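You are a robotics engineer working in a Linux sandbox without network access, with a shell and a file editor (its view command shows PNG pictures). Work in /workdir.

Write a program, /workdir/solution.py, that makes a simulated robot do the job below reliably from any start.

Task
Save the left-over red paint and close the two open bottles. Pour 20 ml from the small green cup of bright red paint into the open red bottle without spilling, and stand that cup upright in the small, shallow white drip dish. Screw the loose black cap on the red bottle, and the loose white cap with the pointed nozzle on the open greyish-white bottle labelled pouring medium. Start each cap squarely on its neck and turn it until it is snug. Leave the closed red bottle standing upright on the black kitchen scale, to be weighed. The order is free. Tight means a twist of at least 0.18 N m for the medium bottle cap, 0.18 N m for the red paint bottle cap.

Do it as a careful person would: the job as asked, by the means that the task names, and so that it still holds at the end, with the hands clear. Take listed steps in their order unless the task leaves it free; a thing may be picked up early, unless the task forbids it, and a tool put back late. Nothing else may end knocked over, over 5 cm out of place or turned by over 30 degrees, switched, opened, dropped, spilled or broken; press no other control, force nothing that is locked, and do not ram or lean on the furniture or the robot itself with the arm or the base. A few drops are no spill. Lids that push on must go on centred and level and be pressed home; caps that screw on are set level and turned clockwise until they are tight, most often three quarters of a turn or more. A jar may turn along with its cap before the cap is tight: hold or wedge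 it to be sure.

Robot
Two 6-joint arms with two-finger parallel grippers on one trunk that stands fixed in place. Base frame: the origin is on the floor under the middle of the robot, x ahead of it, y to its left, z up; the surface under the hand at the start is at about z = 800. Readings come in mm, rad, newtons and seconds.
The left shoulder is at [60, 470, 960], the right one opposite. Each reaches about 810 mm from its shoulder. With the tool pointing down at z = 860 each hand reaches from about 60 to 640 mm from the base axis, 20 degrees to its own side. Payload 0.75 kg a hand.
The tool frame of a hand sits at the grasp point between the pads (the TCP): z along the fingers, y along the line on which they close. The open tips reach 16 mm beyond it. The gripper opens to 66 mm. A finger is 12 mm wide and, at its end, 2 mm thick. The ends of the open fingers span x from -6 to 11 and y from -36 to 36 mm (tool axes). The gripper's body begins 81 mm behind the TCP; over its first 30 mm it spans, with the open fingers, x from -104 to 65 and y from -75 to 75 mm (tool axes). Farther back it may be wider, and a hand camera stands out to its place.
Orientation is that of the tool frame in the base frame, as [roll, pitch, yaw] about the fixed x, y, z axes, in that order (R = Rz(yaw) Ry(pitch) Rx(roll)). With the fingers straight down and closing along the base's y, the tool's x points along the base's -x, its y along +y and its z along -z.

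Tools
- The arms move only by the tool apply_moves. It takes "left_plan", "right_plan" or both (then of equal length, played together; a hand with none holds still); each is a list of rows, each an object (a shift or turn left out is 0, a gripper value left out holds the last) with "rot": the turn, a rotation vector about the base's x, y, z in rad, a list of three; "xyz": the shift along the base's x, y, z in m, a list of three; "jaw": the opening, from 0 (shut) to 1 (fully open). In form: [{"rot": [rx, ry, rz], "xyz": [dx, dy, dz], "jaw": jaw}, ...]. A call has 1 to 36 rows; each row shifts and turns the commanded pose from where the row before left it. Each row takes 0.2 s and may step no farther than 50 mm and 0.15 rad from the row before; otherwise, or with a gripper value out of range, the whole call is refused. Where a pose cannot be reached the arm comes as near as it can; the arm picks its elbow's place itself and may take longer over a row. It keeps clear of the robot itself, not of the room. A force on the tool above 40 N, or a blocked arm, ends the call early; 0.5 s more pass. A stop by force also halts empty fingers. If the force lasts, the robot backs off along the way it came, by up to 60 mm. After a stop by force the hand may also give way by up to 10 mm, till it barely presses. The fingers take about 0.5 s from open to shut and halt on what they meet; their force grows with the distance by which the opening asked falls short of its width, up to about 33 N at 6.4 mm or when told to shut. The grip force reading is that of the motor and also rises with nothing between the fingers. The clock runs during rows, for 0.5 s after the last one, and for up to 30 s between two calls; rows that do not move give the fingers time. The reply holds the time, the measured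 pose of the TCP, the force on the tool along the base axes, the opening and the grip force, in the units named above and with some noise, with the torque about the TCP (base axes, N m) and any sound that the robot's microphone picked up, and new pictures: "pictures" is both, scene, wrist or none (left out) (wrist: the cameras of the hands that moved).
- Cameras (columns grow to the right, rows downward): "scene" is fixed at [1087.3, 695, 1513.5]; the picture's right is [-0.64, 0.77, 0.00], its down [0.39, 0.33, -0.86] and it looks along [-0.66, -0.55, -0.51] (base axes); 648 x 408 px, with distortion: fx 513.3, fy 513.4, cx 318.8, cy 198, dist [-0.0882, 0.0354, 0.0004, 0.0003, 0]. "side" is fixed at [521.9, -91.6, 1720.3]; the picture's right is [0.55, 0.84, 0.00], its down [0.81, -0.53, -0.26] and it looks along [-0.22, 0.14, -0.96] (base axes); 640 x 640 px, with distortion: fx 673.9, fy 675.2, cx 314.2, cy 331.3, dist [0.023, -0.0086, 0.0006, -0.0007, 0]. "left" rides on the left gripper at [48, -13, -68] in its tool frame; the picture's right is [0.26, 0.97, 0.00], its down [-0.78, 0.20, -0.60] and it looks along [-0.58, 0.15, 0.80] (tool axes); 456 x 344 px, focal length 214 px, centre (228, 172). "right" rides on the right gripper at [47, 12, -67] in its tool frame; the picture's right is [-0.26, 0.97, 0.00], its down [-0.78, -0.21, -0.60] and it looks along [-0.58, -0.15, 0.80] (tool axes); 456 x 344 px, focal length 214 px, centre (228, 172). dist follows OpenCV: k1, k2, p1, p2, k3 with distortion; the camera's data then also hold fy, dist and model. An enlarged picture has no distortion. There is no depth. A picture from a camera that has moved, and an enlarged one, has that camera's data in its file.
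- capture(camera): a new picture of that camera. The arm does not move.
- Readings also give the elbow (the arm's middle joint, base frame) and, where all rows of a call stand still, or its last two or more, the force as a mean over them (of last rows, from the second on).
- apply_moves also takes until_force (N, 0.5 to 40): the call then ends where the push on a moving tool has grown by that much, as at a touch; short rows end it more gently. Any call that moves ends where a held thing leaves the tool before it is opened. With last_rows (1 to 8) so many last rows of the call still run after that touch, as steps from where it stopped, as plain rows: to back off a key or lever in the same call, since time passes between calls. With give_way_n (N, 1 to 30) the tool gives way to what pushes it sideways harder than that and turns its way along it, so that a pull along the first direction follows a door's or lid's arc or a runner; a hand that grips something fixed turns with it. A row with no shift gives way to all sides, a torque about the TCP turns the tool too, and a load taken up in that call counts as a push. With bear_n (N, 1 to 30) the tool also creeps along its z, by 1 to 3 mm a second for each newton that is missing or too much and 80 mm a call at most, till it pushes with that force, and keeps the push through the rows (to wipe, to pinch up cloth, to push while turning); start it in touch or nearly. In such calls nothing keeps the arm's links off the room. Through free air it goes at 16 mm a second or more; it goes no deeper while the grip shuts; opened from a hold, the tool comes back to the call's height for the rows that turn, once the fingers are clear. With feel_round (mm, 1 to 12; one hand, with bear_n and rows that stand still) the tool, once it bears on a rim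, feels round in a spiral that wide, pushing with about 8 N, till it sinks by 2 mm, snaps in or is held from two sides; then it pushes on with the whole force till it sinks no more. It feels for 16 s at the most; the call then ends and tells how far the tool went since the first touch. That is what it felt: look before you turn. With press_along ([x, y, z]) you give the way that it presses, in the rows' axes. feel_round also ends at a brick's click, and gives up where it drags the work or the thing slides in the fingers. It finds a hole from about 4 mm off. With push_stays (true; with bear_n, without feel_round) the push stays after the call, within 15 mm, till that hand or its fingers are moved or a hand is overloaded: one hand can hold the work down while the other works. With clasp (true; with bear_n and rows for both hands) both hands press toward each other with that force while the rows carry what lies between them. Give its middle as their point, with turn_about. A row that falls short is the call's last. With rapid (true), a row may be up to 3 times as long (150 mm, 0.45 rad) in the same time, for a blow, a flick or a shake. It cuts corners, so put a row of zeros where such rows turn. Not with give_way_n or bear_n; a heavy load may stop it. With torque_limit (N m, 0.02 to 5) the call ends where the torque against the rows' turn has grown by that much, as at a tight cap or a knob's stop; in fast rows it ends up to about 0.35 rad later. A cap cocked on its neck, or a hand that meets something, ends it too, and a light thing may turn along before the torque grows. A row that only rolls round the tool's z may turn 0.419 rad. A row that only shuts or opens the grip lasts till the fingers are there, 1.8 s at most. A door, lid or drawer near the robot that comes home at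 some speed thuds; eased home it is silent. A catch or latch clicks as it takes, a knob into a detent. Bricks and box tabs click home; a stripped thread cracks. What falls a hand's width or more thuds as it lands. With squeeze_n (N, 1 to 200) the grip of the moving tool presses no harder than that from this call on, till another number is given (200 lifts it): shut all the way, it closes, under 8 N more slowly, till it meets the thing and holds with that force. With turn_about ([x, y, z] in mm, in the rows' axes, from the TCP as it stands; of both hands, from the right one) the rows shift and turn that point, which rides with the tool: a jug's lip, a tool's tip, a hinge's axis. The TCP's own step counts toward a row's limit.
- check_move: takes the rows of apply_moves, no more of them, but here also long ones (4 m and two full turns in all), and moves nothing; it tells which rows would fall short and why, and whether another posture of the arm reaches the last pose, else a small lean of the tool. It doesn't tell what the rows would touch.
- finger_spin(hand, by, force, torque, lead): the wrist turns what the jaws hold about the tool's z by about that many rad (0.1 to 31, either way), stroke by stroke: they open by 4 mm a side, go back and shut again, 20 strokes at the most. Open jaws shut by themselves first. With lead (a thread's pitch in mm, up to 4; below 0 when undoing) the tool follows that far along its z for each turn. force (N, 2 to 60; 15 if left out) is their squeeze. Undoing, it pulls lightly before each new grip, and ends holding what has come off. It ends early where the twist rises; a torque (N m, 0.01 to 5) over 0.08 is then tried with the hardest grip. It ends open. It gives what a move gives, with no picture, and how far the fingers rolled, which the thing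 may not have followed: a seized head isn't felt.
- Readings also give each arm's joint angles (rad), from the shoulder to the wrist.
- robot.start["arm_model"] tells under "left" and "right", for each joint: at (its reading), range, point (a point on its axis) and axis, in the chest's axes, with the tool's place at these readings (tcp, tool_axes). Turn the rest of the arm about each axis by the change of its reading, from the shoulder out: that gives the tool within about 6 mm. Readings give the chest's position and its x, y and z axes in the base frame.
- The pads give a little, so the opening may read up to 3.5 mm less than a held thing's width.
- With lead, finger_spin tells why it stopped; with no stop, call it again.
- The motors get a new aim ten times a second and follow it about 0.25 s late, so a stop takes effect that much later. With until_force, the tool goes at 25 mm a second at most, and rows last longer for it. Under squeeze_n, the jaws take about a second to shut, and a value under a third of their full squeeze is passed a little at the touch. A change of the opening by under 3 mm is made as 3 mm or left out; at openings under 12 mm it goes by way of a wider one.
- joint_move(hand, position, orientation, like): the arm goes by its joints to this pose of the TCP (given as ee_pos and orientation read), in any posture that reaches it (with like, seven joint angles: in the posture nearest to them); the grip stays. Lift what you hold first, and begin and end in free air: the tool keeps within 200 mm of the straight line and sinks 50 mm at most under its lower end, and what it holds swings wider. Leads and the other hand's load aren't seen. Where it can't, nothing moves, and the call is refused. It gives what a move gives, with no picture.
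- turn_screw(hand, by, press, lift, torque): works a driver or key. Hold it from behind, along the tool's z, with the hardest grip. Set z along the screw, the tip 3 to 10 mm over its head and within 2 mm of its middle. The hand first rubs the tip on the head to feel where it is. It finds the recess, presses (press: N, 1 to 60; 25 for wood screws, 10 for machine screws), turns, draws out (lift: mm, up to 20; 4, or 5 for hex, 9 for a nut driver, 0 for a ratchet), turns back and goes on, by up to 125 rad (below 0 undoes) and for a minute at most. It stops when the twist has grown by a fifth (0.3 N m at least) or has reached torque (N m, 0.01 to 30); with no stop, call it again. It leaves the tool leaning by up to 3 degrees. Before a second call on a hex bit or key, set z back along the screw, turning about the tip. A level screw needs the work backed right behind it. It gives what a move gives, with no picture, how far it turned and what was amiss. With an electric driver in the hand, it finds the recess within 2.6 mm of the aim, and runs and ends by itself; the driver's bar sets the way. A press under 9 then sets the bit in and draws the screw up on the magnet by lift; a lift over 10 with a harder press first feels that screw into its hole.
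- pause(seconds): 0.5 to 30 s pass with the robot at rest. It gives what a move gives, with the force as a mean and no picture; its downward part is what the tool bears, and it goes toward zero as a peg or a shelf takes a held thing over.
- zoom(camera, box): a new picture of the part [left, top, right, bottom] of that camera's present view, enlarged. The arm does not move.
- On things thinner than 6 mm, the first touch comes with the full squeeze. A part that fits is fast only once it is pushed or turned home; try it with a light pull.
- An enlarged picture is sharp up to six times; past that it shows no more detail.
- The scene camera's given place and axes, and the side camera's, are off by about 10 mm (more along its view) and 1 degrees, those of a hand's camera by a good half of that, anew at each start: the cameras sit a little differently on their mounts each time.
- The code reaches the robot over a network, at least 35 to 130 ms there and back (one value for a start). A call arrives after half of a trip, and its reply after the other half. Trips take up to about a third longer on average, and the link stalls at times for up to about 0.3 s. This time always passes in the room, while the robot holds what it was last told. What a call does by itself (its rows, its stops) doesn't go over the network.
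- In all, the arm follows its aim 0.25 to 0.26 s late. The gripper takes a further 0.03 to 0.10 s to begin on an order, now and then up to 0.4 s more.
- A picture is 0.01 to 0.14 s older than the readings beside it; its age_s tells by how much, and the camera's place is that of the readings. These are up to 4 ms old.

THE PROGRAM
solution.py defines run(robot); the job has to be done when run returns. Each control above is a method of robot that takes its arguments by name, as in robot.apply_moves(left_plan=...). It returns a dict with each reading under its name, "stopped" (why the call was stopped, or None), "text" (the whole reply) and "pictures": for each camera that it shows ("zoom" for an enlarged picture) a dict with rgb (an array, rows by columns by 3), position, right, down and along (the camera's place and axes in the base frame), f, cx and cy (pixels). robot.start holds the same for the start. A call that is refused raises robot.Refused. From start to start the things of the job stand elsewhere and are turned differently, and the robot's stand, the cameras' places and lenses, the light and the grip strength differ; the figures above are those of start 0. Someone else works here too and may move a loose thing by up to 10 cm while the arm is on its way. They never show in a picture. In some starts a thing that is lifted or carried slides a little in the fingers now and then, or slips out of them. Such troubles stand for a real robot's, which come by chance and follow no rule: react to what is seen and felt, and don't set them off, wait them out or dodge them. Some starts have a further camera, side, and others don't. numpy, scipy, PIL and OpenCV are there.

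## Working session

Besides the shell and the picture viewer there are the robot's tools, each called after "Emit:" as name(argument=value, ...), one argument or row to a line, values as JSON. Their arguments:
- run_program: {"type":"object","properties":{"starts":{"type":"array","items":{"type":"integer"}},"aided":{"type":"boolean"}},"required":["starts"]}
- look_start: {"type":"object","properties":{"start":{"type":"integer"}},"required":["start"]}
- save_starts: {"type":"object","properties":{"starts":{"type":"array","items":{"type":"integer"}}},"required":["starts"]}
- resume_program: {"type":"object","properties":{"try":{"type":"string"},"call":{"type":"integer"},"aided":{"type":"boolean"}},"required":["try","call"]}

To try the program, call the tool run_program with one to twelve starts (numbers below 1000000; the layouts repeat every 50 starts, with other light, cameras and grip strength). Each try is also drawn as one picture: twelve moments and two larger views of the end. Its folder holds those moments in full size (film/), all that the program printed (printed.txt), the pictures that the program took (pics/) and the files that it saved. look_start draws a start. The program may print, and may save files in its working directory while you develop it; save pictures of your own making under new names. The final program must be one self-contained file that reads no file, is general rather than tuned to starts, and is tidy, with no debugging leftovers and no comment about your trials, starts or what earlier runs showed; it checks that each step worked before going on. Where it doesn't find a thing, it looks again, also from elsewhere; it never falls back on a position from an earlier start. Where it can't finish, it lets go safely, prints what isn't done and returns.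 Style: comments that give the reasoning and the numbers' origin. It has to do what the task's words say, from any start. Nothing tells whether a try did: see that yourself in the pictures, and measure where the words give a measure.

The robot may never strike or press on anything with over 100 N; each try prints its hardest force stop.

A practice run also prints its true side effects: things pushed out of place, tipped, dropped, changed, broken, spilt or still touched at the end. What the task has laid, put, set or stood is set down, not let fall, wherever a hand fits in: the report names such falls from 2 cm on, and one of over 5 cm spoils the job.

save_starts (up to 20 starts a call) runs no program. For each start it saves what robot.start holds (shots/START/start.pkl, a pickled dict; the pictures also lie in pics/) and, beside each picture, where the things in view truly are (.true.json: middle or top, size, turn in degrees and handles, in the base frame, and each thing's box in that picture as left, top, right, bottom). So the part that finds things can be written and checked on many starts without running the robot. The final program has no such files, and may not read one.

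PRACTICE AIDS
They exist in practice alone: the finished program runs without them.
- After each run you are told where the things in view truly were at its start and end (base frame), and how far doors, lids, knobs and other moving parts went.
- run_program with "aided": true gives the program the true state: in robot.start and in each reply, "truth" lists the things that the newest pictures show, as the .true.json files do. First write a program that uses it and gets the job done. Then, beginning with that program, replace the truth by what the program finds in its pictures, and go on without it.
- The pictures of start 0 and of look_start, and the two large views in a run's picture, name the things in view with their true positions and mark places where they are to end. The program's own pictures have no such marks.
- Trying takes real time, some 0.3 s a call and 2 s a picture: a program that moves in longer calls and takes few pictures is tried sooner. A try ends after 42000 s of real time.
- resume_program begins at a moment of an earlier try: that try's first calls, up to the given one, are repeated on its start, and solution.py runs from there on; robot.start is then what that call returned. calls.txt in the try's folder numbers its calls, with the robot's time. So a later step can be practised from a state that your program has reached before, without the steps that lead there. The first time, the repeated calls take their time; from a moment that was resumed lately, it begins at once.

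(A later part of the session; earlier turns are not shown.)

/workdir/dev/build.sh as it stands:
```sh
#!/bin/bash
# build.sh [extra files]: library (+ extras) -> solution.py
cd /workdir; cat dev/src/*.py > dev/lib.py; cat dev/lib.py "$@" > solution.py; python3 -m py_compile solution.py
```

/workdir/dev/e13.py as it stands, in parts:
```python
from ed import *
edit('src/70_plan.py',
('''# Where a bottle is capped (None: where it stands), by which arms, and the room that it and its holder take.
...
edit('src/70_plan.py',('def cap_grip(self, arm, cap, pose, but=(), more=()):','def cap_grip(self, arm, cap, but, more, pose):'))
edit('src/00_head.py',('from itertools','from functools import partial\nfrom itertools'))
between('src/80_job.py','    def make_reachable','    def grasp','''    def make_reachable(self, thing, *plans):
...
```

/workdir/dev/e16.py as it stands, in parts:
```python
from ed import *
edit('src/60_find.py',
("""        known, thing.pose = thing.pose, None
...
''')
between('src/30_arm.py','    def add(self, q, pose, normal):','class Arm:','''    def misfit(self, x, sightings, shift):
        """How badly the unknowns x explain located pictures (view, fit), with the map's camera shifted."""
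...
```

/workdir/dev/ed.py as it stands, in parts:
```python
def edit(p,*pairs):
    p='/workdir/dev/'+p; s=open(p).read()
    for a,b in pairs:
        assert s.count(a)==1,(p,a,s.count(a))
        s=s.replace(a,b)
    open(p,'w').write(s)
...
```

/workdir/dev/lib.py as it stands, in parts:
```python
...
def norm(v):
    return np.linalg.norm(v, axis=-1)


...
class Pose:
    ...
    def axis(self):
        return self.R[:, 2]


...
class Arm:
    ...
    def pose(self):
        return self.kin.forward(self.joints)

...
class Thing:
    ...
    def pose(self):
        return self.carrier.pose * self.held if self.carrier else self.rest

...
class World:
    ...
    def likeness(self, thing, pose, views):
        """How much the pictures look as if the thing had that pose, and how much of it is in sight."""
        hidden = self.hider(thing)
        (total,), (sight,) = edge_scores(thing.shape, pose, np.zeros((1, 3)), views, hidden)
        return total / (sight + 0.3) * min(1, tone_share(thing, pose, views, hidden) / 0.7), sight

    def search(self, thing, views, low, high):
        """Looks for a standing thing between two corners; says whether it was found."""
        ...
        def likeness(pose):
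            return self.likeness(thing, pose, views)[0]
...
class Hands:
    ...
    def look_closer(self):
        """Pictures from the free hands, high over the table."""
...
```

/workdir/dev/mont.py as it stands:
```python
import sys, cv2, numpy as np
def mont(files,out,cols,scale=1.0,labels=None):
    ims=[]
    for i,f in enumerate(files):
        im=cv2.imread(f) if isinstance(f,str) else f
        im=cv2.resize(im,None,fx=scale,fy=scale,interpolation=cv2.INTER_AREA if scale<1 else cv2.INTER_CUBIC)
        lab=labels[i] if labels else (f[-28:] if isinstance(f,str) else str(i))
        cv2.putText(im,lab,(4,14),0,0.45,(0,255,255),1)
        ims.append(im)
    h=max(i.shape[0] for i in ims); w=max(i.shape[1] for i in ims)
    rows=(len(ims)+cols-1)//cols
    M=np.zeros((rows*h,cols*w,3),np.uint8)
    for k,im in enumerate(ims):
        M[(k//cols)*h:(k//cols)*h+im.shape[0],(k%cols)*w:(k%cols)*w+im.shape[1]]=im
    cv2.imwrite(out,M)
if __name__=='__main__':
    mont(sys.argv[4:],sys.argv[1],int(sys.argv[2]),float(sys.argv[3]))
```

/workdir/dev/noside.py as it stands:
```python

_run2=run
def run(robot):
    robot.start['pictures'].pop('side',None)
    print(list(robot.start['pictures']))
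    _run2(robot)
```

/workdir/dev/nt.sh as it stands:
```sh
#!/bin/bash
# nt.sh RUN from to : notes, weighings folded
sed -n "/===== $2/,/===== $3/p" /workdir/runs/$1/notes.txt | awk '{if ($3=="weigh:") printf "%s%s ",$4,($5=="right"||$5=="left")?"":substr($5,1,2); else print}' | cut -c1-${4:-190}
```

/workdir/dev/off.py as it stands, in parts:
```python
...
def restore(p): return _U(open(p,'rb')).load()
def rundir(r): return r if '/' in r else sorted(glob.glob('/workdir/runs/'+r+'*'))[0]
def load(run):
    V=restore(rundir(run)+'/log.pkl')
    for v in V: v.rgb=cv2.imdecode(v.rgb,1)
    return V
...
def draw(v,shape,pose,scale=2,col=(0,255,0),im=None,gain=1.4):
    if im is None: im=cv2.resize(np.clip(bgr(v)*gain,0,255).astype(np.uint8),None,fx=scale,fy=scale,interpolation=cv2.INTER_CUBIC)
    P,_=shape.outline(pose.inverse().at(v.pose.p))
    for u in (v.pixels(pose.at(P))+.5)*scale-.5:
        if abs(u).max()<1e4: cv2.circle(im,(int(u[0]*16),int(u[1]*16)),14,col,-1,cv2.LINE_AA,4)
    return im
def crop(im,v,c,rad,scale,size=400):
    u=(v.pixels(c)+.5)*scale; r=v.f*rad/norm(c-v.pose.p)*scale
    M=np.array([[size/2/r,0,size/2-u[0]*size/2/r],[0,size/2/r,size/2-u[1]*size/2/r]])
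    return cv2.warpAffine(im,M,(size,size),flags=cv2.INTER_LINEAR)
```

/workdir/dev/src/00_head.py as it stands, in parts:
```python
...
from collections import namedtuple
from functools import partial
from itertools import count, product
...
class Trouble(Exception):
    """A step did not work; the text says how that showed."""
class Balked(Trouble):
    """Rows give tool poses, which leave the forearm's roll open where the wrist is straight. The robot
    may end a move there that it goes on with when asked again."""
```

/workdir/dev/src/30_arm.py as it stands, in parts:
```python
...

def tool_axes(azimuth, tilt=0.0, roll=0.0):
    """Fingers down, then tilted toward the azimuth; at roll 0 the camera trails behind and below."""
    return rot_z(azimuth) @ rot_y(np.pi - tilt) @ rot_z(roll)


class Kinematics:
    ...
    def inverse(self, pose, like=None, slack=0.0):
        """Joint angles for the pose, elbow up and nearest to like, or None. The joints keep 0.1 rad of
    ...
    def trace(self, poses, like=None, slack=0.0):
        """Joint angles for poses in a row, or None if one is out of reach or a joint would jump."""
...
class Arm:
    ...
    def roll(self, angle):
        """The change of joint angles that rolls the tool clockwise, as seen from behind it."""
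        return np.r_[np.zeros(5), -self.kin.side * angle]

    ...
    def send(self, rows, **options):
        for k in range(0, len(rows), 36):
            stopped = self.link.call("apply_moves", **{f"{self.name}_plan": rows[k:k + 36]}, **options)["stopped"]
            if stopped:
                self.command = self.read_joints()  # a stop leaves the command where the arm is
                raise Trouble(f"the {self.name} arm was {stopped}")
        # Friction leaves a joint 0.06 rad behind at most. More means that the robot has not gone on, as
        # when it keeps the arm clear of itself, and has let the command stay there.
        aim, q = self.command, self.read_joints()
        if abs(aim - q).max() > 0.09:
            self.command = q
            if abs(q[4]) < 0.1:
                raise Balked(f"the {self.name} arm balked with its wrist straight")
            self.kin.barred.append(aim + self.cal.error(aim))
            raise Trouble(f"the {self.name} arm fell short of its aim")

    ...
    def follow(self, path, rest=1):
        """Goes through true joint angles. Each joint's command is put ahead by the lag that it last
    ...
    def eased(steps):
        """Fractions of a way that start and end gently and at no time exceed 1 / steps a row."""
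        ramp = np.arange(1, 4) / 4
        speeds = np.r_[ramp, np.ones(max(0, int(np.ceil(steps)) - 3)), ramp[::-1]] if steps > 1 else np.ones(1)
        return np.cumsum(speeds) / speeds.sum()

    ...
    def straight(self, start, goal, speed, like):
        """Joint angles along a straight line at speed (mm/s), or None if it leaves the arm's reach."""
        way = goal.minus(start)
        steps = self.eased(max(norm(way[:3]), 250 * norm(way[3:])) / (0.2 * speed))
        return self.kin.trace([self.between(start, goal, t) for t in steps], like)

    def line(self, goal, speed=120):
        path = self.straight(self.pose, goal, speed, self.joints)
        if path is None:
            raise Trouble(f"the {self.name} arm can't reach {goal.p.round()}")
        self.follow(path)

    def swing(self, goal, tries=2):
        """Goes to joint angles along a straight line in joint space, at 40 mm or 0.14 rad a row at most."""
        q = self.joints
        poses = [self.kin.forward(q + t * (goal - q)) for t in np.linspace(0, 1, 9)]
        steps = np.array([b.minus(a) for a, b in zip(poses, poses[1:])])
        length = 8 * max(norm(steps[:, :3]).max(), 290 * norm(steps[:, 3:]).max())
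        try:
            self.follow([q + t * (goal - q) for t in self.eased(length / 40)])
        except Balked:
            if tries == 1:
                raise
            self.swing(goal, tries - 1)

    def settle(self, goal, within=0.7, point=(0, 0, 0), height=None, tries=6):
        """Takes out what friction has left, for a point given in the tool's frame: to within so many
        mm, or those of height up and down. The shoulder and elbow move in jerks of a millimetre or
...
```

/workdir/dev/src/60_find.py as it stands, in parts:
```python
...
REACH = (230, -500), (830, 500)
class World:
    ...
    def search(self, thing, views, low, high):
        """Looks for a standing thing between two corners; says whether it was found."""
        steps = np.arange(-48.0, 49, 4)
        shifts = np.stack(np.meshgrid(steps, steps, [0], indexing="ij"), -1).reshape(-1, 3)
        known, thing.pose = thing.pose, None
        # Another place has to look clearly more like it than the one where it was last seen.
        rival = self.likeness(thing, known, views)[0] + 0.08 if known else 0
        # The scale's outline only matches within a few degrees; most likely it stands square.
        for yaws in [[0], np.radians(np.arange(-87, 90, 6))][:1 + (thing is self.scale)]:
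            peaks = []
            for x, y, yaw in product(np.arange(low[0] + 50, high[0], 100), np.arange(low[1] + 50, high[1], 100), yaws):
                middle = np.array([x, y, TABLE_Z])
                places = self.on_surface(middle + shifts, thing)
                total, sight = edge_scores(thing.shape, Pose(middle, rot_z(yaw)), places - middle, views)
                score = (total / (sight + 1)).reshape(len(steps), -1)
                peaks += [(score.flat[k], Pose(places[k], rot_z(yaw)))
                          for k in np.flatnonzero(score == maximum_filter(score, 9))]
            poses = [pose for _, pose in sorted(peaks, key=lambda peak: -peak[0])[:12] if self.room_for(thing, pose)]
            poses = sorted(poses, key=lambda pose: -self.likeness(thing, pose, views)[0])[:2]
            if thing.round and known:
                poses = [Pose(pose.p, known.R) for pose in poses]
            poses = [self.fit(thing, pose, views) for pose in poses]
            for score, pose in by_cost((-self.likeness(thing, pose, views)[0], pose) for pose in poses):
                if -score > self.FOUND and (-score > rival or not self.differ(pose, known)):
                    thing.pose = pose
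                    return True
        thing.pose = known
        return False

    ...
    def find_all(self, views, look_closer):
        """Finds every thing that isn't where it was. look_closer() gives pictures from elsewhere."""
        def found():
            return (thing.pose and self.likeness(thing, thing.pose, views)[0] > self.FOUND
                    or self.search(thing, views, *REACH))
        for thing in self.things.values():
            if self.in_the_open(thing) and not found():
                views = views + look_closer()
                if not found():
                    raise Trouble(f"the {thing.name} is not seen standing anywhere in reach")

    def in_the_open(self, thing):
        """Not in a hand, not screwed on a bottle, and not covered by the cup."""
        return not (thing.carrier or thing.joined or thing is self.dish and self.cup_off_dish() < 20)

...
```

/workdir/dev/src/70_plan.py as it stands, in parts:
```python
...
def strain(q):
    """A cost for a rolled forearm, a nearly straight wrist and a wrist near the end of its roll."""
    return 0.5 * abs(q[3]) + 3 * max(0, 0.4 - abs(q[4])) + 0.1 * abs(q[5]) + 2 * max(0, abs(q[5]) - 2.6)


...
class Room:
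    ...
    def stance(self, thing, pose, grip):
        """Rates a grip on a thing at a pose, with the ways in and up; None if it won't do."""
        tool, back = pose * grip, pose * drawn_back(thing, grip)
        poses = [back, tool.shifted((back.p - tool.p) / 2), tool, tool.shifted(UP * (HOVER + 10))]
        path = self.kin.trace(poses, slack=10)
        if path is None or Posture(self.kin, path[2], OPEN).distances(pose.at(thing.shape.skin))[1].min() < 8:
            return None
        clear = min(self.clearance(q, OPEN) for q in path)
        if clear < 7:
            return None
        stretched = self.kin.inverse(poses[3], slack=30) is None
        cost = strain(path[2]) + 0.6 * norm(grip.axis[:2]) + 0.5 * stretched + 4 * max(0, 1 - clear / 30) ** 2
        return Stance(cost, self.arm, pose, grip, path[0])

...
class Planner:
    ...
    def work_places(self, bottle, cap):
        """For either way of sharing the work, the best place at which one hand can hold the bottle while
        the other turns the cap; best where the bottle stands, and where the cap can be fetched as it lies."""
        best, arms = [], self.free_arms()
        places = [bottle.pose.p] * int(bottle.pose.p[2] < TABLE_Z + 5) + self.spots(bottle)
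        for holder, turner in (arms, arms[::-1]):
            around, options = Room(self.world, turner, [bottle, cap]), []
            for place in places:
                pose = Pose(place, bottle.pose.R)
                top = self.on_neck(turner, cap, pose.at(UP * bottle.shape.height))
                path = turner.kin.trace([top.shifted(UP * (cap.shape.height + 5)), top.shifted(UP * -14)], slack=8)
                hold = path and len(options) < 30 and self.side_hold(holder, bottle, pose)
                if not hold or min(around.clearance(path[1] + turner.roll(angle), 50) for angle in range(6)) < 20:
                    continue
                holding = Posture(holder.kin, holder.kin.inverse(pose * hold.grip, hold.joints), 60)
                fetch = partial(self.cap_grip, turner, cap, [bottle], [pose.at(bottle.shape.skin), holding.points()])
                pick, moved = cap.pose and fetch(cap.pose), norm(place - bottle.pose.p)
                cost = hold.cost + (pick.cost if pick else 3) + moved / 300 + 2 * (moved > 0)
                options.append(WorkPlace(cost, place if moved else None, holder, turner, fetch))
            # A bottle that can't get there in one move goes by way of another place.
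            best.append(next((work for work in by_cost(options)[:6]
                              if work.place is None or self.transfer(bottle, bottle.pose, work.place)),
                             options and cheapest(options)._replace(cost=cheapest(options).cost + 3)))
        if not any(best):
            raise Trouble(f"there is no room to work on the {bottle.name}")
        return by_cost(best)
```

```bash
cd /workdir/dev; cat > t34.py <<'EOF'
from off import *
job,k,c=restore(rundir('044_start87')+'/state_1.pkl'); W=job.world
V=load('044_start87'); vs=[v for v in V if 41<=v.call<=43]
print([(v.name,v.call,v.tag) for v in vs])
sc=W.scale; known=sc.pose
print(known.p,[W.likeness(sc,known,[v]) for v in vs],W.likeness(sc,known,vs))
print(W.search(sc,vs,known.p-150,known.p+150),sc.pose.p,W.likeness(sc,sc.pose,vs))
ims=[]
for v in vs:
    im=draw(v,sc.shape,known,2); im=draw(v,sc.shape,sc.pose,2,(0,0,255),im); ims.append(crop(im,v,known.p,200,2,600))
cv2.imwrite('m1.png',np.hstack(ims))
EOF
python3 t34.py; sed -n 10,24p ../runs/044_start87/notes.txt | cut -c1-170
```

```text
[('left', 42, 'refresh:left'), ('scene', 43, 'refresh:left')]
[389.27 299.22 800.  ] [(np.float64(1.1995090436764204e-06), np.float64(3.079126096769945e-06)), (np.float64(0.2123049355921857), np.float64(0.8824132415151672))] (np.float64(0.231796556485333), np.float64(0.882416320641264))
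True [381.39 298.68 800.  ] (np.float64(0.24399788458193986), np.float64(0.8819514513540153))
  80.3 #25 jaws: left (66.0,) -> 66.1 F 0.2 
  85.4 #26   settle left [415. -20. 987.] [1.2 0.9 1.1] -> [1.2 0.9 1.1] 0.2deg n 0 F [-11.  17.  -3.]
  85.4 #28 refresh:left False 
  85.4 #30 measure:red bottle,left at [446.4 -61.5 800. ] moved [1.1 0.6 0. ] [0. 0. 0.] deg tilt 0.0 like 0.44 true-mine [-3.4 -2.5 -0.7] tilt 0 
  92.3 #34   settle left [421. -26. 975.] [ 0.6  1.4 -0.8] -> [-0.4 -0.4  0.2] 0.5deg n 3 F [-10.  13.  -1.]
  96.4 #36   settle left [444. -58. 918.] [-0.7 -0.9  1.6] -> [-0.   0.4  0.5] 0.5deg n 1 F [-15.  22.  -2.]
  98.0 #37 jaws: left (0, 28) -> 51.4 F 26.9 
 101.2 #39   settle left [444. -59. 938.] [-0.2 -0.1  5.5] -> [ 0.5  0.1 -1. ] 0.7deg n 1 F [  1.  -2. -10.]
 101.2 #39 take:red bottle  
 102.5 #40   settle left [443. -59. 956.] [ 1.2 -1.   0.2] -> [ 1.2 -1.   0.2] 0.1deg n 0 F [ -0.  -0. -11.]
 108.2 #41   settle left [397. 300. 956.] [-1.2  0.9  2.2] -> [-1.2  0.9  2.2] 0.2deg n 0 F [14. -7. -4.]
 108.2 #41 carry:left  
 108.2 #43 search:scale True [389. 299. 800.] true-mine [-9.3  0.8  0. ] tilt 0 
 108.2 #43 refresh:left False 
 108.2 #45 measure_held:red bottle,left at [401.  296.4 835.2] moved [-0.8  0.1 -1.1] [0.  0.6 0. ] deg tilt 0.4 like 0.46 true-mine [-0.6  0.7  1.1] tilt 0 
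```

View /workdir/dev/m1.png

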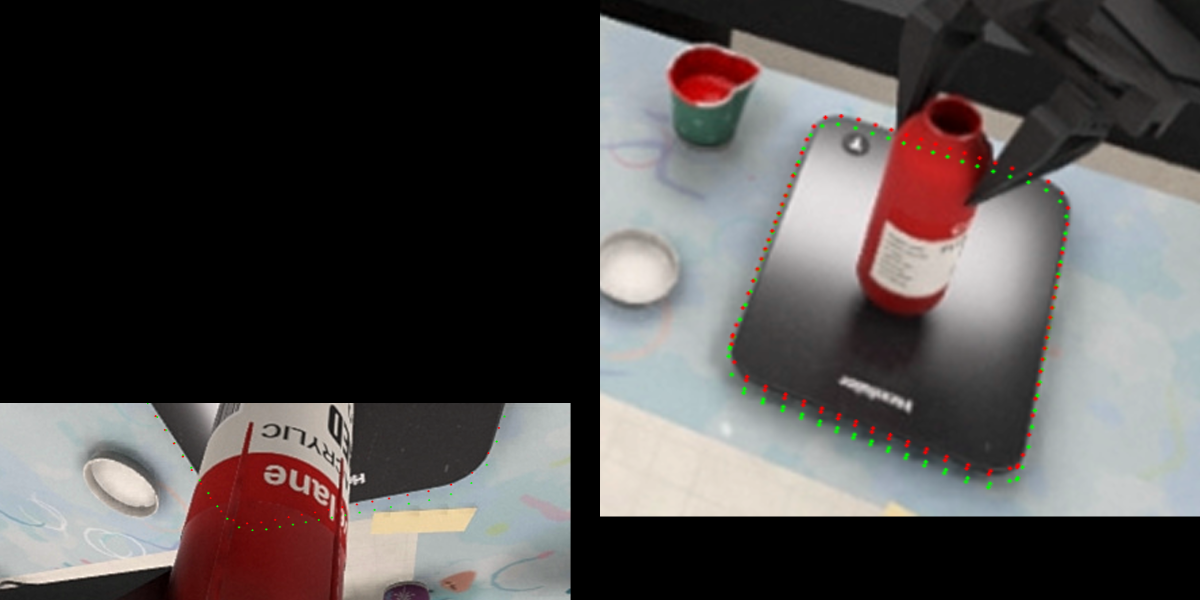

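```bash
cd /workdir/dev; cat ed.py; cp -r src src_044; cat > /tmp/e.py <<'EOF'
import sys; sys.path.insert(0,'/workdir/dev')
from ed import *
edit('src/00_head.py','''    """Rows give tool poses, which leave the forearm's roll open where the wrist is straight. The robot
    may end a move there that it goes on with when asked again."""
''','''    """The robot has ended a move that it goes on with when asked again. That happens where the wrist is
    straight, as a tool pose then leaves the forearm's roll open, and where the elbow nearly is."""
''')
edit('src/30_arm.py','''def tool_axes(''','''# With the elbow bent less than this (rad), the joints' friction alone reads as 30 to 40 N along the
# arm, which is at the robot's limit for a force stop.
STRETCHED = 0.95


def insisting(move):
    """Lets a move that balks begin anew from where it has got to, three times at most."""
    def insist(*arguments, **options):
        for _ in range(3):
            with suppress(Balked):
                return move(*arguments, **options)
        return move(*arguments, **options)
    return insist


def tool_axes(''')
edit('src/00_head.py','from functools import','from contextlib import suppress\nfrom functools import')
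edit('src/30_arm.py','''                raise Trouble(f"the {self.name} arm was {stopped}")
''','''                doubtful = "force" in stopped and self.command[2] < STRETCHED
                raise (Balked if doubtful else Trouble)(f"the {self.name} arm was {stopped}")
''')
edit('src/30_arm.py','''    def line(self, goal''','''    @insisting
    def line(self, goal''')
edit('src/30_arm.py','''    def swing(self, goal, tries=2):''','''    @insisting
    def swing(self, goal):''')
edit('src/30_arm.py','''        try:
            self.follow([q + t * (goal - q) for t in self.eased(length / 40)])
        except Balked:
            if tries == 1:
                raise
            self.swing(goal, tries - 1)

    def settle''','''        self.follow([q + t * (goal - q) for t in self.eased(length / 40)])

    @insisting
    def settle''')
edit('src/60_find.py','''                    thing.pose = pose
                    return True
''','''                    thing.pose = pose if -score > rival else known
                    return True
''')
edit('src/60_find.py','''        """Finds every thing that isn't where it was. look_closer() gives pictures from elsewhere."""
        def found():
            return (thing.pose and self.likeness(thing, thing.pose, views)[0] > self.FOUND
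                    or self.search(thing, views, *REACH))
        for thing in self.things.values():
            if self.in_the_open(thing) and not found():
                views = views + look_closer()
                if not found():
                    raise Trouble(f"the {thing.name} is not seen standing anywhere in reach")
''','''        """Finds every thing that isn't where it was. It may only be hidden there, so look_closer()
        first adds pictures from elsewhere."""
        def still_there():
            return thing.pose and self.likeness(thing, thing.pose, views)[0] > self.FOUND
        for thing in filter(self.in_the_open, self.things.values()):
            if not (still_there() if thing.pose else self.search(thing, views, *REACH)):
                views = views + look_closer()
                if not (still_there() or self.search(thing, views, *REACH)):
                    raise Trouble(f"the {thing.name} is not seen standing anywhere in reach")
''')
edit('src/70_plan.py','''    """A cost for a rolled forearm, a nearly straight wrist and a wrist near the end of its roll."""
    return 0.5 * abs(q[3]) + 3 * max(0, 0.4 - abs(q[4])) + 0.1 * abs(q[5]) + 2 * max(0, abs(q[5]) - 2.6)
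''','''    """A cost for a nearly straight elbow or wrist, a rolled forearm and a wrist near the end of its roll."""
    return (5 * max(0, STRETCHED - q[2]) + 3 * max(0, 0.4 - abs(q[4])) + 0.5 * abs(q[3])
            + 0.1 * abs(q[5]) + 2 * max(0, abs(q[5]) - 2.6))
''')
edit('src/70_plan.py','''        path = self.kin.trace(poses, slack=10)
''','''        # A plan made beforehand keeps some more to spare, since the real grip will be a little off.
        slack, room = (6, 5) if self.arm.load else (12, 8)
        path = self.kin.trace(poses, slack=slack)
''')
edit('src/70_plan.py','''        if clear < 7:
            return None
        stretched = self.kin.inverse(poses[3], slack=30) is None
        cost = strain(path[2]) + 0.6 * norm(grip.axis[:2]) + 0.5 * stretched + 4 * max(0, 1 - clear / 30) ** 2
''','''        if clear < room:
            return None
        cost = strain(path[2]) + 0.6 * norm(grip.axis[:2]) + 4 * max(0, 1 - clear / 30) ** 2
''')
edit('src/70_plan.py','''                cost = hold.cost + (pick.cost if pick else 3) + moved / 300 + 2 * (moved > 0)
''','''                cost = hold.cost + strain(path[0]) + (pick.cost if pick else 4) + moved / 300 + 2 * (moved > 0)
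''')
EOF
python3 /tmp/e.py; ./build.sh dev/dbg.py; cat mock.py | head -150; cat mockall.sh
```

```text
def edit(p,*pairs):
    p='/workdir/dev/'+p; s=open(p).read()
    for a,b in pairs:
        assert s.count(a)==1,(p,a,s.count(a))
        s=s.replace(a,b)
    open(p,'w').write(s)
def between(p,a,b,new):
    p='/workdir/dev/'+p; s=open(p).read(); i=s.index(a); j=s.index(b,i) if b else len(s)
    open(p,'w').write(s[:i]+new+s[j:])
"""Planner test with ideal arms and perfect knowledge."""
from layouts import *
import lib, traceback
TRUE={'scale':'kitchen scale','cup':'red paint cup','dish':'shallow drip dish','red bottle':'red paint bottle','medium bottle':'pouring medium bottle','black cap':'red paint bottle cap','white cap':'medium bottle cap'}
class Robot:
    class Refused(Exception): pass
    def __init__(s,start): s.start=pickle.load(open(f'/workdir/shots/{start}/start.pkl','rb'))
    def pause(s,seconds): return {}
EV=[]; ST={}
def joints(self):
    if not hasattr(self,'q'): self.q=Arm.read_joints0(self); self.g=66
    return self.q.copy()
Arm.read_joints0=Arm.read_joints; Arm.read_joints=lambda self,pose=None: joints(self)
Arm.gap=property(lambda self:(joints(self),self.g)[1])
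def follow(self,path,rest=1):
    W=ST['job'].world
    room=Room(W,self,[self.load] if self.load else [])
    for q in path:
        if (q<self.kin.low).any() or (q>self.kin.high).any(): EV.append('RANGE')
        if not ST.get('close'):
            c=room.clearance(q,self.g)
            if c<ST['least'][0] and not (self.g==66 and c>-3 and -self.kin.forward(q).axis[2]<0.2 and self.kin.forward(q).p[2]<900 or self.kin.forward(q).p[2]>950 and ST['step'].startswith('close') and c>-3): ST['least']=(float(round(c,1)),ST['step'],self.name)
        self.command=self.q=np.array(q); ST['rows']+=1
Arm.follow=Arm.play=follow
Arm.reset=lambda self,q: follow(self,[q])
def jaws(self,gap,squeeze=200):
    self.g=gap
    if gap==0:
        t=self.load
        if t.carrier: self.g=35.; return
        z=t.pose.inverse().at(self.pose.at(PAD))[2]
        self.g=2*np.interp(z,t.shape.heights,t.shape.radii.mean(1))-2
        EV.append('%s:%s%.1f'%(self.name[0].upper(),t.name.split()[0][:3],np.arccos(-self.pose.axis[2].clip(-1,1))))
Arm.jaws=jaws
Eyes.look=lambda *a: None
def survey(self):
    [a.reset(a.parking) for a in self.arms.values()]; self.ready=True
Eyes.survey=survey
def find_all(self,*a):
    for n,t in self.things.items():
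        if t.pose is None and not t.joined:
            d=ST['T'][TRUE[n]]; t.pose=Pose(np.r_[d['centre'][:2],800],rot_z(np.radians(d.get('yaw',0)+{'cup':19,'scale':90}.get(n,0))))
    rng=ST['rng']
    if ST['slides']: ST['slid']=1
    if rng and not ST.get('moved') and not ST['slides']>0 and 'slid' not in ST:
        ST['moved']=1
        t=self.things[rng.choice(['cup','red bottle','medium bottle','black cap','white cap','dish'])]
        for _ in range(100):
            p=t.pose.p+heading(rng.uniform(0,6.3))*rng.uniform(40,100); sc=self.things['scale'].pose.p
            if sc[0]-150+t.shape.radius<p[0]<sc[0]+200 and all(norm(o.pose.at(o.shape.skin)[:,:2]-p[:2]).min()>t.shape.radius+15 for o in self.others(t)) and self.on_surface(p)[2]==800:
                t.pose=Pose(p,t.pose.R); EV.append('moved '+t.name); break
World.find_all=find_all; Eyes.quarters=lambda *a:[]
World.refresh=lambda *a,**k: False
World.measure=World.line_up=lambda *a,**k: None
def measure_held(self,t,*arms):
    rng=ST['rng']; g=t.pose
    if not rng or not ST.get('slides') or rng.random()>0.3 or g.p[2]<self.on_surface(g.p,t)[2]+12: return False
    ST['slides']-=1
    tool=t.carrier.pose; ang,drop={'cup':(.27,5),'red bottle':(.07,20),'medium bottle':(.05,5)}.get(t.name,(.56,1))
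    ang*=rng.choice([-1,1])*rng.uniform(.5,1); EV.append('SLIDE %s %.2f'%(t.name,ang))
    t.pose=g.shifted(-g.axis*drop*rng.uniform(.5,1)).turned_about(tool.at(PAD),turn(tool.R[:,1]*ang))
    return self.differ(t.pose,g)
World.measure_held=measure_held
Job.weigh=lambda *a: 150+27*ST.get('poured',0)
def dose(self,arm,pouring,poured,first):
    ST['poured']=1
    self.tip(arm,pouring,0,60,20); EV.append('q45=%.1f,%.1f'%tuple(arm.joints[3:5])); self.tip(arm,pouring,60,80,20); self.tip(arm,pouring,80,0,20)
Job.dose=dose
exec(open('/workdir/dev/mock_extra.py').read())
_lk=Planner.lookouts
def lk(*a):
    q=list(_lk(*a))
    if len(q)<2: EV.append('LOOKOUTS%d'%len(q))
    return q
Planner.lookouts=lk
_steps=Job.steps
def steps(self):
    ST['job']=self
    def wrap_(n,f):
        def g():
            ST['step']=n; EV.append('|'); return f()
        return g
    return [(n,wrap_(n,f)) for n,f in _steps(self)]
Job.steps=steps
if __name__=='__main__':
  for s in eval(sys.argv[1]):
    EV.clear(); ST.clear(); ST.update(T=layout(s%50),least=(99,),rows=0,slides=3*(s>=100),rng=np.random.default_rng(s) if s>=50 else None); t0=time.time()
    try: lib.run(Robot(s%50))
    except Exception: traceback.print_exc()
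    print(s,' '.join(EV),ST['least'],ST['rows'],'rows %.0fs'%(time.time()-t0),flush=True)
#!/bin/bash
# mockall.sh from to
cd /workdir/dev; export OMP_NUM_THREADS=1 OPENBLAS_NUM_THREADS=1
python3 mock.py "range($1,$2,2)" > m_a.txt 2>&1 &
python3 mock.py "range($1+1,$2,2)" > m_b.txt 2>&1; wait
cat m_a.txt m_b.txt | grep -v "ml poured" | sed 's/ q45=[-0-9.,]*//; s/ rows / /' | cut -c1-210Traceback (most recent call last):
  File "/tmp/e.py", line 3, in <module>
    edit('src/00_head.py','''    """Rows give tool poses, which leave the forearm's roll open where the wrist is straight. The robot
    ~~~~^^^^^^^^^^^^^^^^^^^^^^^^^^^^^^^^^^^^^^^^^^^^^^^^^^^^^^^^^^^^^^^^^^^^^^^^^^^^^^^^^^^^^^^^^^^^^^^^^^^^^^^^^^^^^^^^^^^^^^^^^^^^
        may end a move there that it goes on with when asked again."""
        ^^^^^^^^^^^^^^^^^^^^^^^^^^^^^^^^^^^^^^^^^^^^^^^^^^^^^^^^^^^^^^
    ''','''    """The robot has ended a move that it goes on with when asked again. That happens where the wrist is
    ^^^^^^^^^^^^^^^^^^^^^^^^^^^^^^^^^^^^^^^^^^^^^^^^^^^^^^^^^^^^^^^^^^^^^^^^^^^^^^^^^^^^^^^^^^^^^^^^^^^^^^^^^^^^^^^
        straight, as a tool pose then leaves the forearm's roll open, and where the elbow nearly is."""
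        ^^^^^^^^^^^^^^^^^^^^^^^^^^^^^^^^^^^^^^^^^^^^^^^^^^^^^^^^^^^^^^^^^^^^^^^^^^^^^^^^^^^^^^^^^^^^^^^
    ''')
    ^^^^
  File "/workdir/dev/ed.py", line 3, in edit
    for a,b in pairs:
        ^^^
ValueError: too many values to unpack (expected 2)
```

```bash
cd /workdir/dev; python3 - <<'EOF'
s=open('/tmp/e.py').read()
s=s.replace("from ed import *","import ed\ndef edit(p,a,b): ed.edit(p,(a,b))")
s=s.replace("""'''        # A plan made beforehand keeps some more to spare, since the real grip will be a little off.
        slack, room = (6, 5) if self.arm.load else (12, 8)
        path = self.kin.trace(poses, slack=slack)
'''""","""'''        path = self.kin.trace(poses, slack=self.slack)
'''""").replace("if clear < room:","if clear < self.margin:")
s+='''
edit('src/70_plan.py',"""        self.arm, self.kin = arm, arm.kin
""","""        self.arm, self.kin = arm, arm.kin
        # The least reach and room to spare (mm). Plans made before a grip keep more, as it will be a little off.
        self.slack, self.margin = (6, 5) if arm.load else (12, 8)
""")
edit('src/70_plan.py',"for cup in cups], slack=15)","for cup in cups], slack=room.slack + 5)")
edit('src/70_plan.py',"            if clear > 8:","            if clear > room.margin + 1:")
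'''
open('/tmp/e.py','w').write(s)
EOF
python3 /tmp/e.py && ./build.sh dev/dbg.py; diff -r src src_044 | grep -c '^<'; time ./mockall.sh 0 16
```

```text
44
0 | | L:red0.0 L:cup0.3 | | L:red0.3 L:red1.5 R:bla0.0 | L:red0.3 | R:med0.3 L:med1.5 R:whi0.0 | R:med0.6 | (4.0, 'stand the cup in the dish', 'left') 1205 33s
2 | | L:red0.3 L:cup0.3 | | L:red0.3 L:red1.5 R:bla0.0 | L:red0.3 | R:med0.0 L:med1.5 R:whi0.0 | R:med0.0 | (4.0, 'pour 20 ml into the red bottle', 'left') 1218 45s
4 | | L:red0.0 L:cup0.0 | | L:med0.9 L:red0.0 L:red1.5 R:bla0.0 | L:red0.0 | L:med0.3 L:med1.5 R:whi0.0 | R:med0.3 | (4.0, 'stand the cup in the dish', 'left') 1382 56s
6 | | L:red0.3 L:cup0.0 | | L:red0.3 L:red1.5 R:bla0.0 | L:red0.3 | R:med0.0 L:med1.5 R:whi0.0 | R:med0.3 | (4.0, 'pour 20 ml into the red bottle', 'left') 1250 36s
8 | | L:red0.6 L:cup0.0 | | L:red0.3 L:red1.5 R:bla0.0 | L:red0.3 | R:med0.0 L:med1.5 R:whi0.0 | R:med0.0 | (4.0, 'stand the cup in the dish', 'left') 1236 42s
10 | | L:red0.3 L:cup0.0 | L:cup0.6 | R:bla0.6 L:red0.3 L:red1.5 R:bla0.0 | L:red0.3 | L:med1.5 R:whi0.0 | | (4.0, 'stand the cup in the dish', 'left') 1295 62s
12 | | L:red0.3 L:cup0.0 | | L:red0.3 L:red1.5 R:bla0.0 | L:red0.3 | R:med0.0 L:med1.5 R:whi0.0 | R:med0.0 | (4.0, 'stand the cup in the dish', 'left') 1204 35s
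14 | | L:red0.6 L:cup0.0 | | L:red0.3 L:red1.5 R:bla0.0 | L:red0.3 | R:med0.0 L:med1.5 R:whi0.0 | R:med0.0 | (4.0, 'stand the cup in the dish', 'left') 1230 49s
1 | | L:red0.3 L:cup0.3 L:cup0.3 | R:cup0.6 | L:red0.3 L:red1.5 R:bla0.0 | L:red0.3 | R:med0.3 L:med1.5 R:whi0.0 | R:med0.3 | (4.0, 'stand the cup in the dish', 'left') 1405 50s
3 | | L:red0.3 L:cup0.0 | | L:red0.0 L:red1.5 R:bla0.0 | L:red0.0 | R:med0.3 L:med1.5 R:whi0.0 | R:med0.3 | (4.0, 'stand the cup in the dish', 'left') 1249 53s
5 | | L:red0.0 L:cup0.0 | L:cup0.6 | L:bla0.6 L:red0.3 L:red1.5 R:bla0.0 | L:red0.3 | L:med1.5 R:whi0.0 | | (4.0, 'stand the cup in the dish', 'left') 1336 55s
7 | | L:red0.3 L:cup0.0 | L:cup0.6 | L:red0.3 L:red1.5 R:bla0.0 | L:red0.3 | R:med0.0 L:med1.5 R:whi0.0 | R:med0.3 | (4.0, 'stand the cup in the dish', 'left') 1337 33s
9 | | L:red0.6 L:cup0.6 | | L:red0.3 L:red1.5 R:bla0.0 | L:red0.3 | R:med0.6 L:med1.5 R:whi0.0 | R:med0.6 | (4.4, 'pour 20 ml into the red bottle', 'left') 1217 32s
11 | | L:red0.3 L:cup0.6 | | L:bla0.6 L:red0.3 L:red1.5 R:bla0.0 | L:red0.3 | R:med0.0 L:med1.5 R:whi0.0 | R:med0.0 | (4.4, 'pour 20 ml into the red bottle', 'left') 1346 65s
13 | | L:red0.3 L:cup0.0 | L:cup0.6 | L:red0.0 L:red1.5 R:bla0.0 | L:red0.0 | R:med0.0 L:med1.5 R:whi0.0 | R:med0.0 | (4.0, 'stand the cup in the dish', 'left') 1342 36s
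15 | | L:red0.0 L:cup0.0 | | L:red0.0 L:red1.5 R:bla0.0 | L:red0.0 | R:med0.0 L:med1.5 R:whi0.0 | R:med0.0 | (4.0, 'stand the cup in the dish', 'left') 1300 35s
real	5m58.726s
user	11m49.883s
sys	0m0.726s
```

```bash
cd /workdir; dev/build.sh dev/dbg.py dev/noside.py
```

```text
(no output)
```

Emit:
run_program(
  starts=[78,86,87],
  aided=true,
)

```text
start 78: the program ran to its end; ended at 975 s after 530 calls; force stops 0; side effects: none; picture: runs/045_start78/film.png
truly, at the start (base frame, mm): red paint cup middle [386.0, 94.0, 827.0], turned -177.0 degrees; red paint bottle middle [415.0, 1.0, 874.0], turned 9.0 degrees; shallow drip dish middle [569.0, 168.0, 806.0], turned -67.0 degrees; pouring medium bottle middle [452.0, -183.0, 880.0], turned -7.0 degrees; kitchen scale pan top [398.0, 300.0, 818.0], turned -90.0 degrees; red paint bottle cap middle [360.0, -90.0, 808.0], turned -90.0 degrees; kitchen scale tare button middle [294.0, 245.0, 819.0], slid to -0.0 (shut 0.0, open 2.0); medium bottle cap middle [370.0, -200.0, 823.0], turned -90.0 degrees; kitchen scale middle [380.0, 300.0, 809.0], turned -90.0 degrees
truly, at the end (base frame, mm): red paint cup middle [567.0, 168.0, 831.0], turned 161.0 degrees; red paint bottle middle [399.0, 300.0, 892.0], turned 27.0 degrees; shallow drip dish middle [569.0, 167.0, 806.0], turned -67.0 degrees; pouring medium bottle middle [450.0, -182.0, 880.0], turned -6.0 degrees; kitchen scale pan top [398.0, 300.0, 818.0], turned -90.0 degrees; red paint bottle cap middle [399.0, 300.0, 962.0], turned -9.0 degrees; small empty cup middle [300.0, -610.0, 827.0], turned -90.0 degrees; kitchen scale middle [380.0, 300.0, 809.0], turned -90.0 degrees; medium bottle cap middle [450.0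, -182.0, 972.0], turned 124.0 degrees; kitchen scale tare button middle [294.0, 245.0, 819.0], slid to -0.0 (shut 0.0, open 2.0); turntable middle [400.0, 730.0, 866.0], turned to -0.0 degrees (shut 0.0, open 360.0); turntable base middle [400.0, 730.0, 826.0], turned -90.0 degrees; empty pouring cup middle [620.0, 520.0, 842.0], turned -90.0 degrees; yellow paint bottle cap middle [340.0, -880.0, 944.0], turned -89.0 degrees; air hose middle [591.0, -566.0, 804.0]
truly, parts that move: kitchen scale tare button slides from 0 (shut) to 2 (open) mm: -0 at the start, -0 to -0 on the way, -0 at the end; turntable turns from 0 (shut) to 360 (open) degrees: -0 at the start, -0 to -0 on the way, -0 at the end; airbrush trigger slides from 0 (shut) to 4 (open) mm: -0 at the start, -0 to -0 on the way, -0 at the end
['scene', 'right', 'left']
23.3 ml poured
time 975.2 calls 530 pics 190 cpu 153

start 86: the program ran to its end; ended at 817 s after 504 calls; force stops 0; side effects: none; picture: runs/045_start86/film.png
truly, at the start (base frame, mm): red paint cup middle [337.0, 118.0, 827.0], turned 149.0 degrees; red paint bottle middle [389.0, 15.0, 874.0], turned 81.0 degrees; shallow drip dish middle [675.0, 132.0, 806.0], turned 25.0 degrees; pouring medium bottle middle [539.0, -128.0, 880.0], turned 100.0 degrees; kitchen scale pan top [448.0, 300.0, 818.0], turned -90.0 degrees; kitchen scale tare button middle [344.0, 245.0, 819.0], slid to -0.0 (shut 0.0, open 2.0); red paint bottle cap middle [410.0, -90.0, 808.0], turned -90.0 degrees; medium bottle cap middle [420.0, -200.0, 823.0], turned -90.0 degrees; kitchen scale middle [430.0, 300.0, 809.0], turned -90.0 degrees
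truly, at the end (base frame, mm): red paint cup middle [674.0, 130.0, 831.0], turned -180.0 degrees; red paint bottle middle [450.0, 298.0, 892.0], turned 119.0 degrees; shallow drip dish middle [675.0, 132.0, 806.0], turned 25.0 degrees; pouring medium bottle middle [540.0, -127.0, 880.0], turned 100.0 degrees; kitchen scale pan top [448.0, 300.0, 818.0], turned -90.0 degrees; red paint bottle cap middle [450.0, 298.0, 962.0], turned 64.0 degrees; small empty cup middle [350.0, -610.0, 827.0], turned -90.0 degrees; kitchen scale middle [430.0, 300.0, 809.0], turned -90.0 degrees; kitchen scale tare button middle [344.0, 245.0, 819.0], slid to -0.0 (shut 0.0, open 2.0); turntable middle [450.0, 730.0, 866.0], turned to -0.0 degrees (shut 0.0, open 360.0); turntable base middle [450.0, 730.0, 826.0], turned -90.0 degrees; medium bottle cap middle [540.0, -127.0, 972.0], turned 152.0 degrees
truly, parts that move: kitchen scale tare button slides from 0 (shut) to 2 (open) mm: -0 at the start, -0 to -0 on the way, -0 at the end; turntable turns from 0 (shut) to 360 (open) degrees: -0 at the start, -0 to -0 on the way, -0 at the end; airbrush trigger slides from 0 (shut) to 4 (open) mm: -0 at the start, -0 to -0 on the way, -0 at the end
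['scene', 'right', 'left']
19.5 ml poured
time 816.2 calls 504 pics 168 cpu 137

start 87: the program ran to its end; ended at 1122 s after 592 calls; force stops 0; side effects: none; picture: runs/045_start87/film.png
truly, at the start (base frame, mm): red paint cup middle [305.0, 144.0, 827.0], turned 105.0 degrees; red paint bottle middle [443.0, -64.0, 874.0], turned 170.0 degrees; shallow drip dish middle [440.0, 141.0, 806.0], turned -73.0 degrees; pouring medium bottle middle [484.0, -218.0, 880.0], turned -30.0 degrees; kitchen scale pan top [398.0, 300.0, 818.0], turned -90.0 degrees; red paint bottle cap middle [360.0, -90.0, 808.0], turned -90.0 degrees; medium bottle cap middle [370.0, -200.0, 823.0], turned -90.0 degrees; kitchen scale tare button middle [294.0, 245.0, 819.0], slid to -0.0 (shut 0.0, open 2.0); kitchen scale middle [380.0, 300.0, 809.0], turned -90.0 degrees
truly, at the end (base frame, mm): red paint cup middle [441.0, 141.0, 831.0], turned 39.0 degrees; red paint bottle middle [399.0, 298.0, 892.0], turned -174.0 degrees; shallow drip dish middle [440.0, 141.0, 806.0], turned -73.0 degrees; pouring medium bottle middle [485.0, -217.0, 880.0], turned -39.0 degrees; kitchen scale pan top [398.0, 300.0, 818.0], turned -90.0 degrees; red paint bottle cap middle [399.0, 298.0, 962.0], turned 179.0 degrees; small empty cup middle [300.0, -610.0, 827.0], turned -90.0 degrees; medium bottle cap middle [485.0, -217.0, 972.0], turned 119.0 degrees; kitchen scale middle [380.0, 300.0, 809.0], turned -90.0 degrees; kitchen scale tare button middle [294.0, 245.0, 819.0], slid to -0.0 (shut 0.0, open 2.0); turntable middle [400.0, 730.0, 866.0], turned to -0.0 degrees (shut 0.0, open 360.0); turntable base middle [400.0, 730.0, 826.0], turned -90.0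 degrees; empty pouring cup middle [620.0, 520.0, 842.0], turned -90.0 degrees; air hose middle [591.0, -566.0, 804.0]
truly, parts that move: kitchen scale tare button slides from 0 (shut) to 2 (open) mm: -0 at the start, -0 to -0 on the way, -0 at the end; turntable turns from 0 (shut) to 360 (open) degrees: -0 at the start, -0 to -0 on the way, -0 at the end; airbrush trigger slides from 0 (shut) to 4 (open) mm: -0 at the start, -0 to -0 on the way, -0 at the end
['scene', 'right', 'left']
Trying to pour 20 ml into the red bottle: the left arm was stopped in row 7 (left hand): the held thing left the tool; the commanded pose is now the measured one
20.3 ml poured
Trying to stand the red bottle on the scale: the left arm was stopped in row 2 (left hand): the held thing left the tool; the commanded pose is now the measured one
time 1122.3 calls 592 pics 204 cpu 214
```

```bash
cd /workdir; dev/nt.sh 045_start78 1 2 175 | grep -v "settle" | tail -22; echo; echo ======; grep -n "STOPPED\|TROUBLE\|SOUND\|=====\|search" runs/045_start87/notes.txt | cut -c1-170
```

```text
 164.8 #75 take:cup  cpu 7
 171.4 #77 carry:left  
 171.4 #79 refresh:left False 
 173.6 #80 jaws: right (66.0,) -> 66.0 F 0.0 
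149 149  179.5 #87 measure:red bottle,left,right at [404.8 296.8 818. ] moved [-0.1  0.3  0. ] [0. 0. 0.] deg tilt 0.0 like 0.53 true-mine [-4.8  3.2 -0.7] tilt 0 
 179.5 #90 measure_held:cup,left,right at [345.6 248.7 954.1] moved [ 0.5 -0.4  1.8] [ 0.8 -3.5  1.3] deg tilt 3.4 like 0.48 true-mine [-6.1  3.6 -0.9] tilt 3 
 189.3 #92 tip:left 0.0 -> 24.0 
149 149 149  195.9 #99 tip:left 24.0 -> 30.0 
149 149 149  201.1 #105 tip:left 30.0 -> 36.0 
149 149 149  206.4 #111 tip:left 36.0 -> 42.0 
149 149 149  211.6 #117 tip:left 42.0 -> 48.0 
149 149 149  216.8 #123 tip:left 48.0 -> 54.0 
151 155 158 158 159 160 159  228.4 #137 tip:left 54.0 -> 63.6 
166 171 172 173 171  236.6 #147 tip:left 63.6 -> 48.6 
 245.7 #149 tip:left 48.6 -> 0.0 
172  247.9 #154 measure:red bottle,left,right at [404.9 296.6 818. ] moved [ 0.1 -0.2  0. ] [0. 0. 0.] deg tilt 0.0 like 0.53 true-mine [-4.9  3.4 -0.7] tilt 0 
 247.9 #157 measure_held:cup,left,right at [346.7 247.9 952.8] moved [0.4 0.  0.4] [ 0.3 -0.2  0.1] deg tilt 0.5 like 0.51 true-mine [-5.7  3.3 -0.6] tilt 1 
 265.3 #162 tip:left 0.0 -> 65.6 
172 172 172  270.6 #168 tip:left 65.6 -> 71.6 
175 178  274.3 #172 tip:left 71.6 -> 56.6 
 284.0 #174 tip:left 56.6 -> 0.0 
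180  293.3 #178 ===== 2 stand the cup in the dish

======
1:   0.0 #0 ===== 0 find the things
2:  48.9 #24 search:scale True [382. 299. 800.] true-mine [-1.9  0.8  0. ] tilt 0 
3:  48.9 #24 search:red bottle True [445. -62. 800.] true-mine [-2.  -2.5 -0.7] tilt 0 
4:  48.9 #24 search:cup True [308. 143. 800.] true-mine [-3.1  1.1  0.2] tilt 0 cpu 24
5:  48.9 #24 search:black cap True [363. -88. 800.] true-mine [-3.3 -2.   0. ] tilt 0 
6:  48.9 #24 search:medium bottle True [ 487. -215.  800.] true-mine [-3.  -3.3  0. ] tilt 0 
7:  48.9 #24 search:white cap True [ 374. -197.  800.] true-mine [-3.8 -3.1 -0.8] tilt 0 
8:  48.9 #24 search:dish True [442. 142. 800.] true-mine [-1.8 -1.   0.5] tilt 0 
9:  48.9 #24 ===== 1 pour 20 ml into the red bottle
19: 101.7 #38 STOPPED the left arm was stopped in row 7 (left hand): the held thing left the tool; the commanded pose is now the measured one [444.2  -58.   963.28]
20: 101.7 #38 carry:left TROUBLE the left arm was stopped in row 7 (left hand): the held thing left the tool; the commanded pose is now the measured one
21: 101.7 #38 put:left,scale TROUBLE the left arm was stopped in row 7 (left hand): the held thing left the tool; the commanded pose is now the measured one
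24: 166.1 #66 ===== 1 pour 20 ml into the red bottle
37: 205.7 #92 search:scale True [382. 299. 800.] true-mine [-1.9  0.8  0. ] tilt 0 
119: 384.6 #212 ===== 2 stand the cup in the dish
135: 415.3 #232 ===== 3 close the red bottle
195: 598.4 #324 ===== 4 stand the red bottle on the scale
205: 629.8 #344 STOPPED the left arm was stopped in row 2 (left hand): the held thing left the tool; the commanded pose is now the measured one [278.58   2.   957.03]
206: 629.8 #344 carry:left TROUBLE the left arm was stopped in row 2 (left hand): the held thing left the tool; the commanded pose is now the measured one
207: 629.8 #344 put:left,scale TROUBLE the left arm was stopped in row 2 (left hand): the held thing left the tool; the commanded pose is now the measured one
210: 748.7 #392 search:red bottle True [283.   9. 800.] true-mine [-3.  -1.6 -2. ] tilt 0 cpu 5
211: 748.7 #392 ===== 4 stand the red bottle on the scale
234: 799.5 #421 ===== 5 close the medium bottle
237: 813.3 #425 search:scale False [382. 299. 800.]  
249: 838.6 #442 search:scale False [382. 299. 800.]  
262: 870.8 #460 search:medium bottle True [334. -74. 800.] true-mine [-2.2 -1.1  0. ] tilt 0 
299:1009.1 #528 ===== 6 put the medium bottle back
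312:1047.6 #556 search:scale True [382. 299. 800.] true-mine [-1.9  0.8  0. ] tilt 0 
323:1068.2 #568 ===== 7 see that all is still in place
```

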